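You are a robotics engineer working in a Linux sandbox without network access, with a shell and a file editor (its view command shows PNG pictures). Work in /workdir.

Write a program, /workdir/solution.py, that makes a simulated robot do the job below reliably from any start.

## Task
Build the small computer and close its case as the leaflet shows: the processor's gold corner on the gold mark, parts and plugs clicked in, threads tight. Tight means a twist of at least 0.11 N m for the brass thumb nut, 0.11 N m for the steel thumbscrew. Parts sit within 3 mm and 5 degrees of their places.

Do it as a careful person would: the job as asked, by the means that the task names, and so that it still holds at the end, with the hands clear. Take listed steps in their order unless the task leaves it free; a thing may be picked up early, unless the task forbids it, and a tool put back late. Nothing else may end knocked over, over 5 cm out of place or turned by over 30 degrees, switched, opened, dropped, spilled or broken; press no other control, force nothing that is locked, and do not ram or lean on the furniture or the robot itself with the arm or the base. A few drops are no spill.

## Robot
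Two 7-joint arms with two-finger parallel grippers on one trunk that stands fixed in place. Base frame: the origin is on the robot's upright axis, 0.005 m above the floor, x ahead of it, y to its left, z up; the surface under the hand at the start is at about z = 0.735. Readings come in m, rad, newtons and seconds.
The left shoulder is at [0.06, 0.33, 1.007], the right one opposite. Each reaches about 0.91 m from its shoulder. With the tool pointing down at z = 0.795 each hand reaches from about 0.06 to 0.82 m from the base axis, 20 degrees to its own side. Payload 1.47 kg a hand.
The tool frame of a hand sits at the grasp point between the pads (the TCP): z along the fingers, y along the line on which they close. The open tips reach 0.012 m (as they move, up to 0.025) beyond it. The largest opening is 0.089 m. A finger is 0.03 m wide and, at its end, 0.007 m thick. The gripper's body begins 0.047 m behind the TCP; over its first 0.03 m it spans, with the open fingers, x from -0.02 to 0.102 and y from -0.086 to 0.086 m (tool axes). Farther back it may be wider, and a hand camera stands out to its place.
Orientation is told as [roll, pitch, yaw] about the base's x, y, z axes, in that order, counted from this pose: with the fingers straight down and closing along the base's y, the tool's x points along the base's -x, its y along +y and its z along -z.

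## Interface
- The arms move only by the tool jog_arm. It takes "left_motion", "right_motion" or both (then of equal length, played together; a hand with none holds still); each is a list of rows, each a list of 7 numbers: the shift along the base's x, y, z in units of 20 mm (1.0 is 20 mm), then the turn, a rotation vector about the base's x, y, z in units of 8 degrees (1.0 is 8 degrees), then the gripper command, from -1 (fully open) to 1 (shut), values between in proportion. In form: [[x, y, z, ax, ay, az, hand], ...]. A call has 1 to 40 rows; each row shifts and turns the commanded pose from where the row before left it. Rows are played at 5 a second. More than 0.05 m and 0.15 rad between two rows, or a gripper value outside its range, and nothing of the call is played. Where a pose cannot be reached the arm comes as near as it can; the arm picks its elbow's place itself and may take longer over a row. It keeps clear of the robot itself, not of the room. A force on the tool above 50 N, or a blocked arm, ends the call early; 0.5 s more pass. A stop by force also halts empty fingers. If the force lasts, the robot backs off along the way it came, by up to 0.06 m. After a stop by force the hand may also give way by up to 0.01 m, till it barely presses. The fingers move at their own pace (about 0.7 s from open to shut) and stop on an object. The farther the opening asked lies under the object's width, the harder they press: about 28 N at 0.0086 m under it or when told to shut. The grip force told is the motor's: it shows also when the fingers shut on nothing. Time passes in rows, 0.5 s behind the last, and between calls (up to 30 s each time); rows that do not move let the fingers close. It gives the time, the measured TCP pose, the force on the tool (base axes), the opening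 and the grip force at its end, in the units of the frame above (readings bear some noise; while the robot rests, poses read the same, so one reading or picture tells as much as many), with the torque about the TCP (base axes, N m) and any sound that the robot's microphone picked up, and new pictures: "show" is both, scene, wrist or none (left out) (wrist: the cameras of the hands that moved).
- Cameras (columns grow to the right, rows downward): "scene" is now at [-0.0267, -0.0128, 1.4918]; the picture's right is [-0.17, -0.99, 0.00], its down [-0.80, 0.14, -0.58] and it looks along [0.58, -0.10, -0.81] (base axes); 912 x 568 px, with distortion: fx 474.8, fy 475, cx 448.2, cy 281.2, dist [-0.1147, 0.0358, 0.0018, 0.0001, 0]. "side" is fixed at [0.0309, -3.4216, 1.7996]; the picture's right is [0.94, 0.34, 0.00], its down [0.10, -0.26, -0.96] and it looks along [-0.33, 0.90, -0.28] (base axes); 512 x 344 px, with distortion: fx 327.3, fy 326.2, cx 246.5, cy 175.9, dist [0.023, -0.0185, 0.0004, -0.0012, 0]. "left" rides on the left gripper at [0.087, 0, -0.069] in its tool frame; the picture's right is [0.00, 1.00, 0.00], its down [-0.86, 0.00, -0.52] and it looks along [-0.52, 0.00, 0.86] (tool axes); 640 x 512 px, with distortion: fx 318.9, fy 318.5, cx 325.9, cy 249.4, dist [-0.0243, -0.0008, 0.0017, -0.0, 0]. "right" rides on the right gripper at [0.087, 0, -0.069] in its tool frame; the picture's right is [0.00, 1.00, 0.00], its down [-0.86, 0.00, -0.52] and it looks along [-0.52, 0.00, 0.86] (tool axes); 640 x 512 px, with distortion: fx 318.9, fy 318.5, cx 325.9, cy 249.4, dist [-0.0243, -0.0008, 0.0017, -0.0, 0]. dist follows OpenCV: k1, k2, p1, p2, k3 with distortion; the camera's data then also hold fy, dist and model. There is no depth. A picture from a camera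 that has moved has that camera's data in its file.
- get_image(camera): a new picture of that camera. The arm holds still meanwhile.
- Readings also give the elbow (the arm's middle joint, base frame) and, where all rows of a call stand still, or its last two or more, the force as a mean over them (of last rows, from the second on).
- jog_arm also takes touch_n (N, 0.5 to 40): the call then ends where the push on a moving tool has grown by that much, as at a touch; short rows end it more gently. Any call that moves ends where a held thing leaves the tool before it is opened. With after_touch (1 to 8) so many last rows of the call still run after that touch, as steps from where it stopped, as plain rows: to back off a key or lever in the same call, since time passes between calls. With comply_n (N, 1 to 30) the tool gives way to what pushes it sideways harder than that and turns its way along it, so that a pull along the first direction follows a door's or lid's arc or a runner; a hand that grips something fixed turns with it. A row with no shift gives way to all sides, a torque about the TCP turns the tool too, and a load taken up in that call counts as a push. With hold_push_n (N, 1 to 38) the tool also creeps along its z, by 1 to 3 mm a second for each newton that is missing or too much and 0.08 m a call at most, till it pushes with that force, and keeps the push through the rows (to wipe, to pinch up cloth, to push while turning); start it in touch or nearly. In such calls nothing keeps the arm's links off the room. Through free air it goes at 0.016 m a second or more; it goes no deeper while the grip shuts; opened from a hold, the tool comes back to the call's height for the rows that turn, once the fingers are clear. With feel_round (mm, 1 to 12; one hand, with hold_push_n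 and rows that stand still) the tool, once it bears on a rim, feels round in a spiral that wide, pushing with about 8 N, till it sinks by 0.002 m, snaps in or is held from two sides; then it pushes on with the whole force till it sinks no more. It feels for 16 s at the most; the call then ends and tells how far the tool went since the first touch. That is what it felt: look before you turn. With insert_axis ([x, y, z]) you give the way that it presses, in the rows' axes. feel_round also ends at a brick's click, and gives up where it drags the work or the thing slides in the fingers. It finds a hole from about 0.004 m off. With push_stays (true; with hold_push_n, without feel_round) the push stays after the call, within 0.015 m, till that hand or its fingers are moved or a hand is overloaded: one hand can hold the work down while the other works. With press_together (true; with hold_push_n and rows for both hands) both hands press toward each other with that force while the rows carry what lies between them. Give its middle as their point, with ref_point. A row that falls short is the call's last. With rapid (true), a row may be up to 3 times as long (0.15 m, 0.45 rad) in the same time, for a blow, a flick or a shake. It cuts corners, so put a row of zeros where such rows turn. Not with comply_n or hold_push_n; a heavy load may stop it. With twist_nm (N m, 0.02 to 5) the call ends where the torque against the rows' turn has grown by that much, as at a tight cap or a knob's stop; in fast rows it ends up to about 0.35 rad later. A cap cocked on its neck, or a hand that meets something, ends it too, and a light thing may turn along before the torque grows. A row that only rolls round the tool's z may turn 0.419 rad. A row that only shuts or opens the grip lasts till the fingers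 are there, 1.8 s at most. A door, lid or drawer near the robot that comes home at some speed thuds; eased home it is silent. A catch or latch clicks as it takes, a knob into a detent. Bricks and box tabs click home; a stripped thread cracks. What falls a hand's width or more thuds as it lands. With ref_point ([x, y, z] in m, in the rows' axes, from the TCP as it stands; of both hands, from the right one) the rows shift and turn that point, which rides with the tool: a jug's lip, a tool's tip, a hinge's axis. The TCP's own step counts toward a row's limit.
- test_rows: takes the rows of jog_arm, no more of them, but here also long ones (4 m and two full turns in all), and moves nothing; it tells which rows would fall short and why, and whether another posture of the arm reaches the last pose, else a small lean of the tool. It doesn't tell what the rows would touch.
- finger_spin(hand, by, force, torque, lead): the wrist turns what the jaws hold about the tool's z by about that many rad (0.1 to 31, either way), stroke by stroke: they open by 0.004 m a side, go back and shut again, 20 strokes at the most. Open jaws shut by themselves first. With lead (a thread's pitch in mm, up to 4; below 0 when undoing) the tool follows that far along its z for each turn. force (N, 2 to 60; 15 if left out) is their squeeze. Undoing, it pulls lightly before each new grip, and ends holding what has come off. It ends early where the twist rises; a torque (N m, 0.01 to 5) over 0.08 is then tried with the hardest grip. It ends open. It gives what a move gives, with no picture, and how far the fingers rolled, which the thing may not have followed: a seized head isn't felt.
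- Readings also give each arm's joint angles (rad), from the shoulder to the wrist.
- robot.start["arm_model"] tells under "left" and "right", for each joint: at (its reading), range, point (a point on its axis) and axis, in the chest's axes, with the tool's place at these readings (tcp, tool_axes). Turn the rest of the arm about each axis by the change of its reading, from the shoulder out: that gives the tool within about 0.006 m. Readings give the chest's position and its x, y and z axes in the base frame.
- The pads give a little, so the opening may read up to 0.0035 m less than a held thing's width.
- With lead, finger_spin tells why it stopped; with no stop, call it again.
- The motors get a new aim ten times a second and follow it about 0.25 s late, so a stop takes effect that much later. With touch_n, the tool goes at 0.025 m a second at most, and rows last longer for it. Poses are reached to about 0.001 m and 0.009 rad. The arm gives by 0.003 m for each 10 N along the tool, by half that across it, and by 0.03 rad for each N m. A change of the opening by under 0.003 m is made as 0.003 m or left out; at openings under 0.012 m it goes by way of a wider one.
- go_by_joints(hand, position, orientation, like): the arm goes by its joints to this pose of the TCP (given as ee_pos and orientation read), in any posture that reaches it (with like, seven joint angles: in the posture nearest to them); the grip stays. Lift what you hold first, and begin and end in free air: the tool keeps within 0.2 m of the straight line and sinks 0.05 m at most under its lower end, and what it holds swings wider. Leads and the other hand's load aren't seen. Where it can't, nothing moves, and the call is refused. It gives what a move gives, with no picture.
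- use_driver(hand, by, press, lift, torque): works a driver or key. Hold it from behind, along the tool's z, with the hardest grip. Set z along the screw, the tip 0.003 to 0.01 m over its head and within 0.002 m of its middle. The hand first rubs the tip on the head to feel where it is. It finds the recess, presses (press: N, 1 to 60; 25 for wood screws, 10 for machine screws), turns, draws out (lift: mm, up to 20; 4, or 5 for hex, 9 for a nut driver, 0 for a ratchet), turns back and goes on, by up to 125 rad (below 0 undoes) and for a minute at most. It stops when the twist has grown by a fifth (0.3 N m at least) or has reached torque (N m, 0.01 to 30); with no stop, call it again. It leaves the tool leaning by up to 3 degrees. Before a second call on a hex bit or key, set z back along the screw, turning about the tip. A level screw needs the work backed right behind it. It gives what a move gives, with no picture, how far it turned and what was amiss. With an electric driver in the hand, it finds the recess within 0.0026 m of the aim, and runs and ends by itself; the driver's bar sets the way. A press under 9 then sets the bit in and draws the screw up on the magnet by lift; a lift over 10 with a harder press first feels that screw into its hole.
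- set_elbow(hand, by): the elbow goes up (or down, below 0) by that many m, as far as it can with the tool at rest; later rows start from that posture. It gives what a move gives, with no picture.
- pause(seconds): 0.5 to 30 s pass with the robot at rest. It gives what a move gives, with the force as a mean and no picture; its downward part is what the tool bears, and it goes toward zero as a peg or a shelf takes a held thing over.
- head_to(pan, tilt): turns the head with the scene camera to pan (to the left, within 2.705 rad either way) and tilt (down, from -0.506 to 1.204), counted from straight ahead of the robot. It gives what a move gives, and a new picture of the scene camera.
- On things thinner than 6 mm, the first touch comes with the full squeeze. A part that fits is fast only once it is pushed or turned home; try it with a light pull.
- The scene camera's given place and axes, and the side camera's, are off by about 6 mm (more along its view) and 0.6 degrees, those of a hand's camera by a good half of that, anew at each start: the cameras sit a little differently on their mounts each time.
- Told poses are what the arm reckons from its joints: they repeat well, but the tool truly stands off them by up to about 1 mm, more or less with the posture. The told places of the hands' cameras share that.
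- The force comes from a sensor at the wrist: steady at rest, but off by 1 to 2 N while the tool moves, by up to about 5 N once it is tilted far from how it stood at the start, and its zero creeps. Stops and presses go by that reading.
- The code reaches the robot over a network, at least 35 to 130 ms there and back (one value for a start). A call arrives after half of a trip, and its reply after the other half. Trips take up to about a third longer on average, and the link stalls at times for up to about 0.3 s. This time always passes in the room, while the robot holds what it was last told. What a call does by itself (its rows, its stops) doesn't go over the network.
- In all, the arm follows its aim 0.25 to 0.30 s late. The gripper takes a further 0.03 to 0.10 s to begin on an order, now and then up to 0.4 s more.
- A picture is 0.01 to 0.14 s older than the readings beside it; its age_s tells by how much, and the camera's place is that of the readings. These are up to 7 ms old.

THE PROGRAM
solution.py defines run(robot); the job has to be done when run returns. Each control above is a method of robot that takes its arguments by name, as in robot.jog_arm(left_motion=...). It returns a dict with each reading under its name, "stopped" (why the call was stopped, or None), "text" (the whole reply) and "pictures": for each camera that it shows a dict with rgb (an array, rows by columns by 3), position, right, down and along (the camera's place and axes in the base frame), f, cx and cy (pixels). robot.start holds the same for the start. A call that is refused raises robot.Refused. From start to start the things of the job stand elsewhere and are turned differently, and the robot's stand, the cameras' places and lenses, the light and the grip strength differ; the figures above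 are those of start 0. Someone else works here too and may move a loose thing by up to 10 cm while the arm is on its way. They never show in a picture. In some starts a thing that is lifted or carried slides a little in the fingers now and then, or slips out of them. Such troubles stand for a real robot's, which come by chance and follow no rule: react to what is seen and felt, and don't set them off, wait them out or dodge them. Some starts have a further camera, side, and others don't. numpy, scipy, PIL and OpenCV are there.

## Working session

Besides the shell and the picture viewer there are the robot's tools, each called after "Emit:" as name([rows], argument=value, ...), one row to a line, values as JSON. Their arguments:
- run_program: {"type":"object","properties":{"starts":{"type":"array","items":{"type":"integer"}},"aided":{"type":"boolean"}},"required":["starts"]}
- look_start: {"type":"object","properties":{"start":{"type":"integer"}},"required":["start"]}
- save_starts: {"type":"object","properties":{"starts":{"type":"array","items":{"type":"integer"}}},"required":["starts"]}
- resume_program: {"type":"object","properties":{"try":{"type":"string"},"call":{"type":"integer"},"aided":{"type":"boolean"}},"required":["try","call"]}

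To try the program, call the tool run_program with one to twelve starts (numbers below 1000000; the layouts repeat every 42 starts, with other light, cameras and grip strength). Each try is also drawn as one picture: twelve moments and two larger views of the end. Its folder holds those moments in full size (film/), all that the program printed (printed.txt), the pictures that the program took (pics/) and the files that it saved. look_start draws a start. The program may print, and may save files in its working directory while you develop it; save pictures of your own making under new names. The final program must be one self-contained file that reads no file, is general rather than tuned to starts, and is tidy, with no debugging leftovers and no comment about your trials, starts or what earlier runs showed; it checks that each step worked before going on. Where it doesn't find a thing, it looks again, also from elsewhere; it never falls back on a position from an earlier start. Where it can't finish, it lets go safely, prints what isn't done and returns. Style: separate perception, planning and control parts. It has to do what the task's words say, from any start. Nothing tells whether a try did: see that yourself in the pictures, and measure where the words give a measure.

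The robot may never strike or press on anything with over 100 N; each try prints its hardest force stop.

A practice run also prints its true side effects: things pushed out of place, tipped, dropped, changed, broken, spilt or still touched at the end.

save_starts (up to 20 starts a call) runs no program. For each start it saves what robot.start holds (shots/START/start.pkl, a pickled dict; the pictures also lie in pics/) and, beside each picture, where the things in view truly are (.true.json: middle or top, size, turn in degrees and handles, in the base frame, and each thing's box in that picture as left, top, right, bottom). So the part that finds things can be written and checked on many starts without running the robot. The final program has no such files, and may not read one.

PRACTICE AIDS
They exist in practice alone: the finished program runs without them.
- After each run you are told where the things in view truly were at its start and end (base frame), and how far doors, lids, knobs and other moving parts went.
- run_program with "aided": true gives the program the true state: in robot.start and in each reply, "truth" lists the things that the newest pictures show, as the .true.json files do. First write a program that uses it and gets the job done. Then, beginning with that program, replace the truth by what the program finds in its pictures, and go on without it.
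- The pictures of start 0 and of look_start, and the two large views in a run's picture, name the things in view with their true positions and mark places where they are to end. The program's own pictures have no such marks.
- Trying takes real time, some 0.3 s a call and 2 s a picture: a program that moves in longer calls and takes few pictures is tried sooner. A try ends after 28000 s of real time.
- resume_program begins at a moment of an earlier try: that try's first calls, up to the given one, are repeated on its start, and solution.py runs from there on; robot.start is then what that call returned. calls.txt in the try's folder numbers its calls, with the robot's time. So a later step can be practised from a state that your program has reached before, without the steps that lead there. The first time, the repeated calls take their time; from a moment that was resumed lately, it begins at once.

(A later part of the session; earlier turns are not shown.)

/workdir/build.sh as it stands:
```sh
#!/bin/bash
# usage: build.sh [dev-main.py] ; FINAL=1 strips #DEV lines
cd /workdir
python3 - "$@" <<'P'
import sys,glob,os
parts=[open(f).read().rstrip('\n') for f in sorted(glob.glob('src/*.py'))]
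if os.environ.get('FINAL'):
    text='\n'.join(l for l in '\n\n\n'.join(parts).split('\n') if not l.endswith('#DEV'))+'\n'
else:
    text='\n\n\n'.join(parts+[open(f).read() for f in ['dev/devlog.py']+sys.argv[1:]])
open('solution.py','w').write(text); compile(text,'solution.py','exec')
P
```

```bash
cd /workdir && cat src/f_scene.py
```

```text
BENCH_HEIGHT = 0.738
BENCH_BY_CASE = shift_mm(-242, 645)
LEAST_MERIT, SURE_MERIT = 0.25, 0.42


class Scene:
    """Where the things are, as far as the pictures have shown."""

    def __init__(self, parts):
        self.case, self.bench, self.leaflet, self.tray = (Thing(*named) for named in (
            ("case", CASE), ("bench", BENCH), ("leaflet", LEAFLET), ("tray", TRAY)))
        self.card_rack, self.disk_rack = Thing("card holder", CARD_RACK), Thing("disk holder", DISK_RACK)
        self.parts, self.hood = parts, next(part for part in parts if part.shape is HOOD)
        self.things = [self.case, self.bench, self.leaflet, self.tray, self.card_rack, self.disk_rack, *parts]

    @property
    def level(self):
        return self.case.T[2, 3]

    def scenery(self, *without):
        return Shape.join([FLOOR] + [thing.placed for thing in self.things if thing.T is not None and thing not in without])

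    def held_by(self, thing):
        return [part for part in self.parts if part.home and part.home[0] == thing.name]

    def holder_of(self, part):
        return next((thing for thing in self.things if part in self.held_by(thing)), None)

    def is_behind_case(self, part):
        x, y, _ = apply(inverse(self.case.T) @ part.T, part.middle)
        return x > 0.118 and abs(y) < 0.2

    def nearest_place(self, part):
        """Of the poses in the case that seat a part, the one nearest to how it stands."""
        return min((part.seat @ twin for twin in part.twins), key=lambda place: gap(self.case.T @ place, part.T)[1])

    def is_in_place(self, part, distance=0.0022, angle=3 * DEG):
        return np.all(np.less(gap(self.case.T @ self.nearest_place(part), part.T), (distance, angle)))

    def laden(self, thing):
        """The shape of a thing with the parts that it holds, and the scenery round them."""
        held = self.held_by(thing)
        return Shape.join([thing.shape, *(part.shape.at(part.home[1]) for part in held)]), self.scenery(thing, *held)

    def move(self, thing, T):
        """Gives a thing a new pose, or none; the parts that it holds go with it."""
        thing.T = T
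        for part in self.held_by(thing):
            part.T = None if T is None else T @ part.home[1]

    def obstacles(self, *without):
        """Coarse boxes for the arms to keep off; until the case is found, room for any layout."""
        if self.case.T is None:
            walls = [WALLS[:1].at(flat_pose(x, 0.5, 0.7, yaw * DEG)) for x, yaw in ((0.1, 16), (0.65, -16))]
            return Shape.join([TRUNK, *walls, Shape.of(box((150, 2000), 3000, (0, 900), GREY), box((720, 2000), 3000, (0, 1010), GREY))])
        boxes = [TRUNK, WALLS.at(self.bench.T), CASE_BULK.at(self.case.T)]
        if self.hood.T is None or self.disk_rack.T is None:
            boxes.append(BENCH.at(self.bench.T @ shift(z=0.16)))
        return Shape.join(boxes + [thing.placed[thing.shape.hard] if thing.shape.hard.sum() < 5 else thing.bounds.at(thing.T)
                                   for thing in self.things[1:] if thing.T is not None and thing not in without
                                   and (thing.T[2, 3] < self.level + 0.06 or thing is self.hood)])

    def finger_obstacles(self, part):
        """All that the fingers must keep off when they handle a part; they may graze the bench."""
        return Shape.join([self.scenery(part, self.bench), Shape.join([BENCH, WALLS]).at(self.bench.T @ shift_mm(z=-1))])

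    def find_case(self, views):
        """Finds the case roughly; the bench and the leaflet get a first place beside it."""
        ground = Shape.of(box(9000, 9000, (700, 725), BENCH_BLUE))
        T = sweep(CASE, shift(0.57, 0, BENCH_HEIGHT), 0.22, 30, views, ground)[1]
        fit = fit_shape(CASE, T, freedom(T, (7, 7, 9), (0.3, 0.3, 2)), clearest_views(views, CASE.at(T), ground, 1), ground, 5, 2)
        log("find_case", round(fit.support, 2), fit.count, pp(fit.T))  #DEV
        if fit.support > 0.4 and fit.count > 500:
            self.case.T = flat_pose(*fit.T[:3, 3], yaw_of(fit.T))
            self.bench.T, self.leaflet.T = self.case.T @ BENCH_BY_CASE, self.case.T @ shift(0.18, 0.33)
        return self.case.T is not None

    def calibrate(self, views, shifts, turns):
        """Fits the case in each view, then solves for its pose and for the errors of the cameras' mounts."""
        mounts = list({id(view.mount): view.mount for view in views}.values())
        ground = FLOOR.at(shift(z=self.level))
        ground.colour = BENCH.colour
        fits = [fit_shape(CASE, self.case.T, freedom(self.case.T, shifts, turns), [view], ground, 5, 2) for view in views]
        usable = [(view, fit) for view, fit in zip(views, fits) if fit.count > 300 and fit.support > 0.4]
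        arm_error = np.diag(np.repeat((0.35 * MM, 0.04 * DEG), 3) ** 2)
        weights = [np.linalg.cholesky(np.linalg.inv(9 * fit.covariance + arm_error)).T for _, fit in usable]

        def residuals(unknown):
            case, errors = twisted(self.case.T, unknown[:6]), unknown[6:].reshape(-1, 6)
            mount_of = {id(mount): twisted(np.eye(4), error) for mount, error in zip(mounts, errors)}
            apart = [case[2, :2] / (0.03 * DEG), (errors / np.repeat((8 * MM, 0.5 * DEG), 3)).ravel()]
            for (view, fit), weight in zip(usable, weights):
                seen = view.told @ mount_of[id(view.mount)] @ inverse(view.T) @ fit.T
                apart.append(weight @ twist_between(case, seen))
                if view.touch is not None:
                    apart.append((apply(inverse(seen), view.touch)[2:] - BOARD_TOP * MM) / (0.1 * MM))
            return np.concatenate(apart)

        solution = least_squares(residuals, np.zeros(6 + 6 * len(mounts)), loss="soft_l1", x_scale=MM)
        log("calibrate", len(usable), np.array([f.support for f in fits]), "touch", np.array([apply(inverse(f.T), v.touch)[2] * 1e3 - 16 for v, f in usable if v.touch is not None]), "rms", np.sqrt(np.mean(solution.fun ** 2)).round(2), solution.x * 1e3)  #DEV
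        change = twisted(self.case.T, solution.x[:6]) @ inverse(self.case.T)
        for thing in self.things:
            thing.T = None if thing.T is None else change @ thing.T
        for mount, error in zip(mounts, solution.x[6:].reshape(-1, 6)):
            mount[:] = twisted(np.eye(4), error)
        return all(sum(view.mount is mount for view, _ in usable) >= 4 for mount in mounts)

    def fit(self, thing, guess, free, views, tries=1):
        shape, scenery = self.laden(thing)
        views = clearest_views(views, shape.at(guess), scenery)
        fit = fit_shape(shape, guess, free, views, scenery, min(1.6 + 35 * thing.size, 6), tries)
        fit.colour = colour_agreement(shape.at(fit.T), views, scenery)
        fit.doubts = sum(gap(T, fit.T)[0] < 0.006 for T in thing.misses) + 5 * (scenery.distance(apply(fit.T, thing.middle)) < -MM)
        return fit

    def anchor(self, views):
        """For each view, the correction that puts the case in its place: the arm's error. Follows the case if it has slid."""
        def fit_each():
            shape = Shape.join([CASE, HOOD.at(self.hood.home[1])]) if self.hood.seated else CASE
            scenery = self.scenery(self.case, self.hood.seated and self.hood)
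            fits = [fit_shape(shape, self.case.T, freedom(self.case.T, 1.3, 0.18), [view], scenery, 5) for view in views]
            log("    anchor", *("%.2f %d %s" % (fit.support, fit.count, tw(self.case.T, fit.T)) for fit in fits))  #DEV
            return fits, max(fits, key=lambda fit: fit.count)

        fits, widest = fit_each()
        if widest.count > 150 and widest.support < 0.4:
            found = self.search(self.case, [self.case.T], 0.11, 30, views)
            if found.support > widest.support + 0.08:
                self.move(self.case, flat_pose(*found.T[:2, 3], self.level, yaw_of(found.T)))
                fits, widest = fit_each()
        good = [fit.count > 80 and fit.support > 0.3 for fit in fits]
        drift = sum(twist_between(self.case.T, fit.T) * usable for fit, usable in zip(fits, good)) / 4
        self.move(self.case, twisted(self.case.T, drift * (1, 1, 0, 0, 0, 1)))
        return [self.case.T @ inverse(fit.T) if usable else np.eye(4) for fit, usable in zip(fits, good)]

    def follow(self, thing, views, shifts, turns, frame=None, further=4):
        """Fits a thing near where it is thought to be, or further off if it is not there; tells its support, or 0 if it is not seen."""
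        frame = shift(*apply(thing.T, thing.middle)) if frame is None else frame
        free = freedom(thing.T, shifts, turns, frame)
        near, far = self.fit(thing, thing.T, free, views), self.fit(thing, thing.T, (free.T * further).T, views, 3)
        fit = max(near, far, key=lambda fit: fit.support * np.sqrt(max(near.count, far.count))
                  - 0.17 * np.linalg.norm(twist_between(thing.T, fit.T) @ np.linalg.pinv(free)))
        log("    follow", thing.name, "near %.2f far %.2f c %.2f n %d" % (near.support, far.support, fit.colour, fit.count), "moved", tw(frame, fit.T @ inverse(thing.T) @ frame))  #DEV
        note_fit(self, thing, fit, views)  #DEV
        seen = (fit.support - 0.18) * np.sqrt(fit.count) > 1.2 and (fit.colour > 0.1 or fit.support > 0.45)
        if seen:
            self.move(thing, fit.T)
        return fit.support * seen

    def is_perched(self, thing, T):
        """Whether a loose thing would lie on or lean against something other than the bench."""
        return thing.shape.at(T).corners()[:, 2].min() > self.level + 0.003 or thing.slant(T, thing.rests) > 10 * DEG

    def follow_resting(self, part, views):
        """Fits a part that rests on something, after the holder that it stands in; tells its support."""
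        holder = self.holder_of(part)
        if holder not in (None, self.case) and not self.follow(holder, views, (1, 1, 0), (0, 0, 0.4)):
            return 0
        height, tilt = (1.5, 3) if not holder and self.is_perched(part, part.T) else (0.3, 0.1)
        return self.follow(part, views, (1.5, 1.5, height), (tilt, tilt, 0.05 / part.size), further=(4, 4, 1, 1, 1, 4))

    def settle(self, part, views):
        """Lets a loose part tilt or rise, if that fits the views clearly better."""
        frame = shift(*apply(part.T, part.middle))
        level, free = (self.fit(part, part.T, freedom(part.T, *play, frame), views, 3)
                       for play in (((2, 2, 0.1), (0, 0, 3)), (2, (4, 4, 3))))
        log("    settle", part.name, "%.2f %.2f" % (level.support, free.support), tw(part.T, level.T), tw(part.T, free.T))  #DEV
        part.T = free.T if free.support > level.support + 0.08 else level.T

    def orient(self, part, views):
        """Tells by its markings which way round a part lies whose outline does not show that."""
        if part.shape in MARKINGS:
            (ways, marks), scenery = MARKINGS[part.shape], self.scenery(part)
            views = clearest_views(views, part.placed, scenery, 12 if part.shape is FAN else 4)
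            log("    orient", part.name, np.array([sum(marks(part.T @ way, view, scenery) for view in views) for way in ways]))  #DEV
            best = max(ways, key=lambda way: sum(marks(part.T @ way, view, scenery) for view in views))
            part.T, part.home = part.T @ best, part.home and (part.home[0], part.home[1] @ best)

    def search(self, thing, guesses, reach, leeway, views):
        """The best fit of a thing that rests near one of the guesses."""
        shape, scenery = self.laden(thing)
        found = sorted((sweep(shape, T, reach, leeway, views, scenery) for T in guesses), key=lambda hit: -hit[0])
        log("  swept", [((apply(T, thing.middle)[:2] * 1e3).astype(int).tolist(), round(s, 2)) for s, T in found[:4]])  #DEV
        fits, play = [Fit(None)], 1.2 + 8 * thing.size
        for score, T in found[:3 + len(found) // 12]:
            if score > 0.6 * found[0][0]:
                height, tilt = (4, 7) if self.is_perched(thing, T) else (0.1, 0)
                free = freedom(T, (play, play, height), (tilt, tilt, 1.5 + 0.1 / thing.size), shift(*apply(T, thing.middle)))
                fits += [self.fit(thing, T @ way, free, views) for way in turns(1 + (thing is self.hood))]
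        fits.sort(key=lambda fit: -fit.merit)
        log("search", thing.name, *("(%.2f s%.2f c%.2f n%d %s)" % (f.merit, f.support, f.colour, f.count, (apply(f.T, thing.middle) * 1e3).round()) for f in fits[:3] if f.T is not None))  #DEV
        return fits[0]

    def find_near(self, thing, guesses, leeway, views):
        """Finds a large thing within some 14 cm of a guess, by a finer search if need be; tells whether it was found."""
        fit = self.search(thing, guesses, 0.14, leeway, views)
        if fit.support < 0.35:
            tiles = [shift(x, y) @ T for T in guesses for x, y in itertools.product((-0.085, 0, 0.085), repeat=2)]
            fit = max(fit, self.search(thing, tiles, 0.045, leeway, views), key=lambda fit: fit.support)
        if fit.support > 0.22:
            self.move(thing, fit.T)
        return fit.support > 0.22

    def find_fixtures(self, views):
        """Finds the bench, the leaflet, the hood and the holders, with the parts that stand in them."""
        self.move(self.case, self.case.T)
        self.bench.T, self.leaflet.T = self.case.T @ BENCH_BY_CASE, None
        self.bench.T = fit_shape(BENCH, self.bench.T, freedom(self.bench.T, (8, 8, 0), (0, 0, 0.3), self.case.T), views,
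                                 Shape.join([self.scenery(self.bench), TRUNK]), 12).T
        return all([self.find_near(thing, [self.case.T @ shift(x, y) for x in xs], leeway, views) for thing, xs, y, leeway in (
            (self.hood, (-0.08, 0.04, 0.16), -0.43, 90), (self.leaflet, (0.22,), 0.33, 15), (self.tray, (-0.17,), 0.11, 15),
            (self.disk_rack, (-0.1,), 0.42, 60), (self.card_rack, (0.08,), 0.37, 45))])

    def bench_spots(self, part, views):
        """The places on the bench that have a part's colours."""
        hiding = Shape.join([TRUNK, self.scenery(part, self.bench)[1:]])
        height = part.shape.at(part.rests[0]).centre[:, 2].max()
        grid = apply(self.bench.T, np.dstack(np.broadcast_arrays(*np.ogrid[0:0.6:0.003, -1.24:-0.01:0.003], height)))
        return colour_spots(part.shape, np.median(part.bounds.half), grid, views, hiding, 10 if part.pitch else 6) - height * Z

    def ledges(self, part, spacing):
        """The places on other things onto which a part may have fallen."""
        scenery, patch = self.scenery(part), spacing * np.mgrid[-0.5:0.5:5j, -0.5:0.5:5j, 0:1].reshape(3, -1).T
        steps = spacing * np.mgrid[-6:7, -6:7].reshape(2, -1).T
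        for x, y in [] if part.fall is None else part.fall[:2] + steps[np.hypot(*steps.T) < 0.125]:
            height = 3 - np.percentile(scenery.cast(np.array((x, y, 3)), unit(patch + (self.level - 3) * Z))[0], 35)
            if height > self.level + 0.003:
                yield x, y, height

    def fit_at_home(self, part, views):
        """The fit of a part in its holder, which is looked for first."""
        holder = self.holder_of(part)
        if not holder or holder is not self.case and not self.find_near(holder, [holder.T], 90, views):
            return Fit(None)
        T = holder.T @ part.home[1]
        fit = self.fit(part, T, freedom(T, 1.5, 1.5), views, 2)
        log("  at home", part.name, "s%.2f c%.2f n%d" % (fit.support, fit.colour, fit.count), tw(T, fit.T))  #DEV
        fit.support += -0.1 if holder is self.case else 0.1
        return fit

    def find(self, part, views):
        """Finds a part in its holder, lying on the bench or where it fell, or leaning; tells the merit of the best fit."""
        def weigh(places, poses, handicap):
            fit = self.search(part, [shift(*place) @ T for place in places for T in poses], reach, 180, views)
            ranked.append((fit.merit - handicap, fit))
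            ranked.sort(key=lambda entry: -entry[0])

        at_home, reach = self.fit_at_home(part, views), 0.8 * min(part.size, 0.025)
        ranked = [(at_home.merit + 0.08, at_home)]
        for places, thorough, handicap in ((self.bench_spots(part, views), 2, 0), (list(self.ledges(part, 2 * reach)), 1, 0.05)):
            for count, rest in enumerate(part.rests):
                if count < thorough or ranked[0][0] < SURE_MERIT + 0.08:
                    weigh(places, [rest], handicap)
        for _, fit in ranked[:3]:
            if fit.merit > 0.6 * LEAST_MERIT and ranked[0][0] < SURE_MERIT:
                weigh([(*apply(fit.T, part.middle)[:2], part.shape.at(fit.T).corners()[:, 2].min())], part.leanings(), 0.05)
        best = ranked[0][1]
        if best.merit > LEAST_MERIT:
            part.T, part.astray = best.T, best.merit < SURE_MERIT
            if best is not at_home:
                part.home = None
                self.settle(part, views)
            if best is not at_home or part.shape is not MEMORY:
                self.orient(part, views)
        return best.merit
```

```bash
cd /workdir && ./build.sh dev/exp.py && python3 -c "
import ast,sys
src=open('solution.py').read(); ast.parse(src); print(len(src))" && python3 -m pyflakes solution.py 2>/dev/null | head; cat src/c2_parts.py
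```

```text
140623
@dataclass(eq=False)
class Grip:
    """A pose of the tool in a part's frame, the part's width between the pads, and the side that the tool slants in from."""
    T: np.ndarray
    width: float
    cost: float = 0.0
    slant: tuple = (0, 0, 0)

    def backed(self, distance):
        return shift(*distance * unit(self.slant - self.T[:3, 2])) @ self.T


@dataclass(eq=False)
class Thing:
    name: str
    shape: Shape
    tilts: tuple = ((0, 0),)     # for each face that it can lie on: the degrees by which it is tipped about x, then y
    twins: tuple = (np.eye(4),)  # the turns that leave it looking the same
    T: np.ndarray = None

    def __post_init__(self):
        self.bounds = self.shape.bounds()
        self.middle, self.size = self.bounds.centre[0], self.bounds.radius[0]
        self.rests = [self.tipped(*tilt) for tilt in self.tilts]
        self.misses = []  # the poses at which the fingers did not get hold of it

    @property
    def placed(self):
        return self.shape.at(self.T)

    def tipped(self, about_x, about_y):
        """The pose in which it touches a level, with its middle over the origin."""
        T = turn(Y * about_y * DEG) @ turn(X * about_x * DEG) @ shift(*-self.middle)
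        return shift(z=-self.shape.at(T).corners()[:, 2].min()) @ T

    def slant(self, T, poses):
        """By how much a pose is tipped against the nearest of some others."""
        return np.arccos(min(1, np.max(np.array(poses)[:, 2, :3] @ np.array(self.twins)[:, :3, :3] @ T[2, :3])))

    def leanings(self):
        """A spread of the poses that it can take only by leaning on something."""
        poses = list(self.rests)
        for T in itertools.starmap(self.tipped, itertools.product(range(0, 180, 10), range(0, 360, 10))):
            if self.slant(T, poses) > 26 * DEG:
                poses.append(T)
        return poses[len(self.rests):]


@dataclass(eq=False)
class Part(Thing):
    seat: np.ndarray = None      # where it belongs, in the case's frame
    depth: float = 0.0           # how far above its seat it meets the rim
    drop: float = 0.0            # how far above its seat the fingers may have to let it go
    rest: float = 0.0            # how far above its seat it rests until it is clicked in or screwed down
    most: float = 42             # the hardest push that is tried for its click, in newtons
    pitch: float = 0.0           # of its thread, in mm
    grips: tuple = ()            # grips that can seat it
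    spare_grips: tuple = ()      # grips that can only lift it
    presses: tuple = ()          # ways of setting the finger tips on its top
    home: tuple = None           # the name of the thing that holds it, and its pose there
    origin: tuple = None         # the home that it was taken from, and may have slipped back into
    meeting: np.ndarray = None   # for a plug on its lead: where it changes hands, in the case's frame
    detour: tuple = None         # for a plug: by how many mm its way bends, to clear the case and keep the lead slack
    astray: bool = False         # whether it has left the place where it was last seen
    fall: np.ndarray = None      # where it was lost, if it may lie on other things there
    engaged: bool = False        # whether it was found to be on its thread already
    seated: bool = False

    @property
    def clicks(self):
        return self.rest > 0 and not self.pitch


def pinch(tips, along, closing, width, cost=0.0, slant=(0, 0, 0)):
    """The two grips, one for each side of the camera, that put the finger tips at a point (mm)."""
    tcp = np.array(tips) * MM - along * tip_reach(width * MM)
    return [Grip(facing(along, side * np.cross(closing, along), tcp), width * MM, cost, slant) for side in (1, -1)]


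def top_pinch(tips, closing, width, slant=(0, 0, 0)):
    """Grips from straight above, and leaning ones that let the arm reach further."""
    ways = [(-Z, 0)] + [(unit(side * np.cross(closing, Z) - Z), 0.4) for side in (-0.4, 0.4)]
    return [grip for along, cost in ways for grip in pinch(tips + (8 + 3 * cost) * Z + 8 * along, along, closing, width, cost, slant)]


def turns(count, axis=Z, height=0):
    return [shift_mm(z=height) @ turn(axis * 2 * np.pi * k / count) @ shift_mm(z=-height) for k in range(count)]


FAN_TURNS = [face @ side for face in turns(2) for side in turns(4, X, 30)]


def parts_in_order():
    """The parts in the order of the leaflet."""
    upright, overturned, on_sides = (0, 0), (180, 0), ((90, 0), (-90, 0))
    processor = Part("processor", PROCESSOR, (upright, overturned), seat=shift_mm(-2.8, 54, 21.7), depth=3.2 * MM, drop=2.4 * MM,
                     grips=[grip for z, cost in ((2, 0), (3.6, 4)) for closing in (Y, X) for grip in pinch((0, 0, z), -Z, closing, 38, cost)],
                     home=("tray", shift_mm(z=16)))
    cooler = Part("cooler", COOLER, (upright, overturned, (90, 0)), seat=shift_mm(-3, 53.8, 27), depth=12.2 * MM, twins=turns(2),
                  grips=top_pinch(24 * Z, Y, 58) + pinch((0, 0, 24), -Z, X, 58, 0.3))
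    nuts = [Part(f"{name} thumb nut", NUT, ((0, 82.7), overturned), seat=shift_mm(x, y, 29.7), depth=10.9 * MM, rest=5 * MM, pitch=0.7,
                 twins=turns(12), grips=pinch((0, 0, 39.5), -Z, Y, 18) + pinch((6.5, 0, 43), -bearing(180, 15), Y, 18, 1),
                 spare_grips=pinch((3, 0, 18), X, Y, 8) + pinch((2.5, 0, 2), bearing(0, 97.3), Y, 8, 0.3) + pinch((5, 0, 52), X, Y, 18, 0.3))
            for name, (x, y) in zip(("rear", "front"), STUD_PLACES)]
    cell = Part("clock cell", CELL, ((0, 90),), seat=shift_mm(-86, 77, 15.5), depth=8.2 * MM, rest=3.5 * MM, most=27, twins=turns(2),
                grips=pinch((0, 0, 11.5), -Z, X, 3.2) + pinch((0, 0, 15), -Z, X, 3.2, 1), home=("tray", shift_mm(0, -57, 4)))
    sink = Part("heat sink", HEAT_SINK, (upright, overturned, (90, 0), (0, 90)), seat=shift_mm(-60, 130, 17), depth=3.3 * MM, rest=1.5 * MM,
                twins=turns(2), grips=pinch((0, 0, 8), -Z, Y, 32) + pinch((0, 0, 8), -Z, X, 32, 0.1), presses=pinch((0, 0, 19.7), -Z, X, 0))
    memory = [Part(f"{name} memory module", MEMORY, on_sides, seat=shift_mm(-2.7, y + 0.5, 15.3), depth=18.2 * MM, rest=3.7 * MM,
                   grips=top_pinch(19 * Z, Y, 6.8), presses=pinch((0, 0, 34), -Z, X, 0) + pinch((0, 0, 34), -Z, Y, 0),
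                   home=("card holder", shift_mm(0, place, 4.5)))
              for name, y, place in (("left", 2, 25), ("right", -22, 63))]
    cards = [Part(name, shape, on_sides, seat=shift_mm(62, y, 16), depth=8.3 * MM, rest=1.5 * MM, grips=pinch((-2, 0, 48), -Z, Y, 1.6),
                  presses=pinch((-2, 0, 64.3), -Z, X, 0), home=("card holder", shift_mm(0, place, 4.5)))
             for name, shape, y, place in (("sound card", SOUND_CARD, 111, -60), ("network card", NETWORK_CARD, 151, -14))]
    fan = Part("case fan", FAN, ((0, -90), upright), seat=shift_mm(99, 28, 50), depth=24 * MM, rest=1.5 * MM,
               grips=[grip for x, z, lean in ((-13, 45, 5), (-11, 43, 17), (-9, 42, 30))
                      for grip in pinch((x, 0, z), -bearing(180, lean), Y, 60, lean / 60)],
               spare_grips=[Grip(way @ grip.T, grip.width) for way in FAN_TURNS for grip in pinch((-2, 0, 24), -X, Y, 60)],
               presses=pinch((-4, 0, 60), -Z, Y, 0) + pinch((-3, 0, 61), -bearing(180, 10), X, 0))
    plugs = [Part(name, shape, on_sides, seat=shift_mm(x, y, 17.3), depth=9.4 * MM, rest=3.7 * MM, grips=grips, spare_grips=spare_grips,
                  presses=pinch((-20.5, 0, 29.3), -Z, Y, 0), home=("case", shift_mm(place, -159, height) @ turn(X * -90 * DEG)),
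                  meeting=shift_mm(0.85 * x - 3, -115, 67) @ turn(X * -55 * DEG), detour=(12, 0, 1) if x < 0 else (3, 0, 6))
             for name, shape, x, y, place, height, grips, spare_grips in (
                 ("data plug", DATA_PLUG, -60, -50, 6.5, 49.3, top_pinch((-10, 0, 19), Y, 8.3, -0.7 * X), pinch((0, 2.2, 0), Y, X, 15.7)),
                 ("power plug", POWER_PLUG, 22.2, -48.6, 57, 50.7, pinch((-9, 0, 31), -Z, Y, 6.8, 0, -0.7 * X), pinch((31, 3.3, 14.6), Y, Z, 29.3)))]
    disks = [Part(f"{name} disk", DISK, ((0, 90),), seat=shift_mm(x, y, 11.8), depth=36.2 * MM, rest=1.5 * MM, twins=turns(2),
                  grips=top_pinch(78 * Z, X, 7), presses=pinch((0, 0, 100), -Z, Y, 0), home=("disk holder", shift_mm(place, 0, 5)))
             for name, (x, y), place in zip(("rear", "middle", "front"), BAY_PLACES, (-40, 0, 40))]
    hood = Part("hood", HOOD, seat=shift_mm(0, 0.5, 5), depth=118 * MM, grips=top_pinch((-10, 0, 128), X, 17.4))
    screws = [Part(f"{name} thumbscrew", SCREW, ((0, 90), (0, 59), overturned), seat=shift_mm(x, y, 115), depth=8.3 * MM, rest=3.9 * MM,
                   pitch=0.8, twins=turns(12),
                   grips=[grip for x, z, lean, cost in ((0, 13.5, 0, 0), (0, 17.3, 0, 0.2), (0, 18.5, 0, 0.8), (6.5, 18, 26, 1), (6.5, 20.5, 26, 1.5))
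                          for grip in pinch((x, 0, z), -bearing(180, lean), Y, 18, cost)],
                   spare_grips=pinch((6, 0, 0.3), X, Y, 18) + pinch((4, 0, 26), X, Y, 18) + pinch((0, 0, 7), Z, Y, 3.5)
                   + pinch((4, 0, -8.7), X, Y, 3.5) + pinch((10, 0, 20), bearing(0, 121), Y, 18))
              for name, (x, y) in zip(("left", "right"), SCREW_PLACES)]
    return [processor, cooler, *nuts, cell, sink, *memory, *cards, fan, *plugs, *disks, hood, *screws]
```

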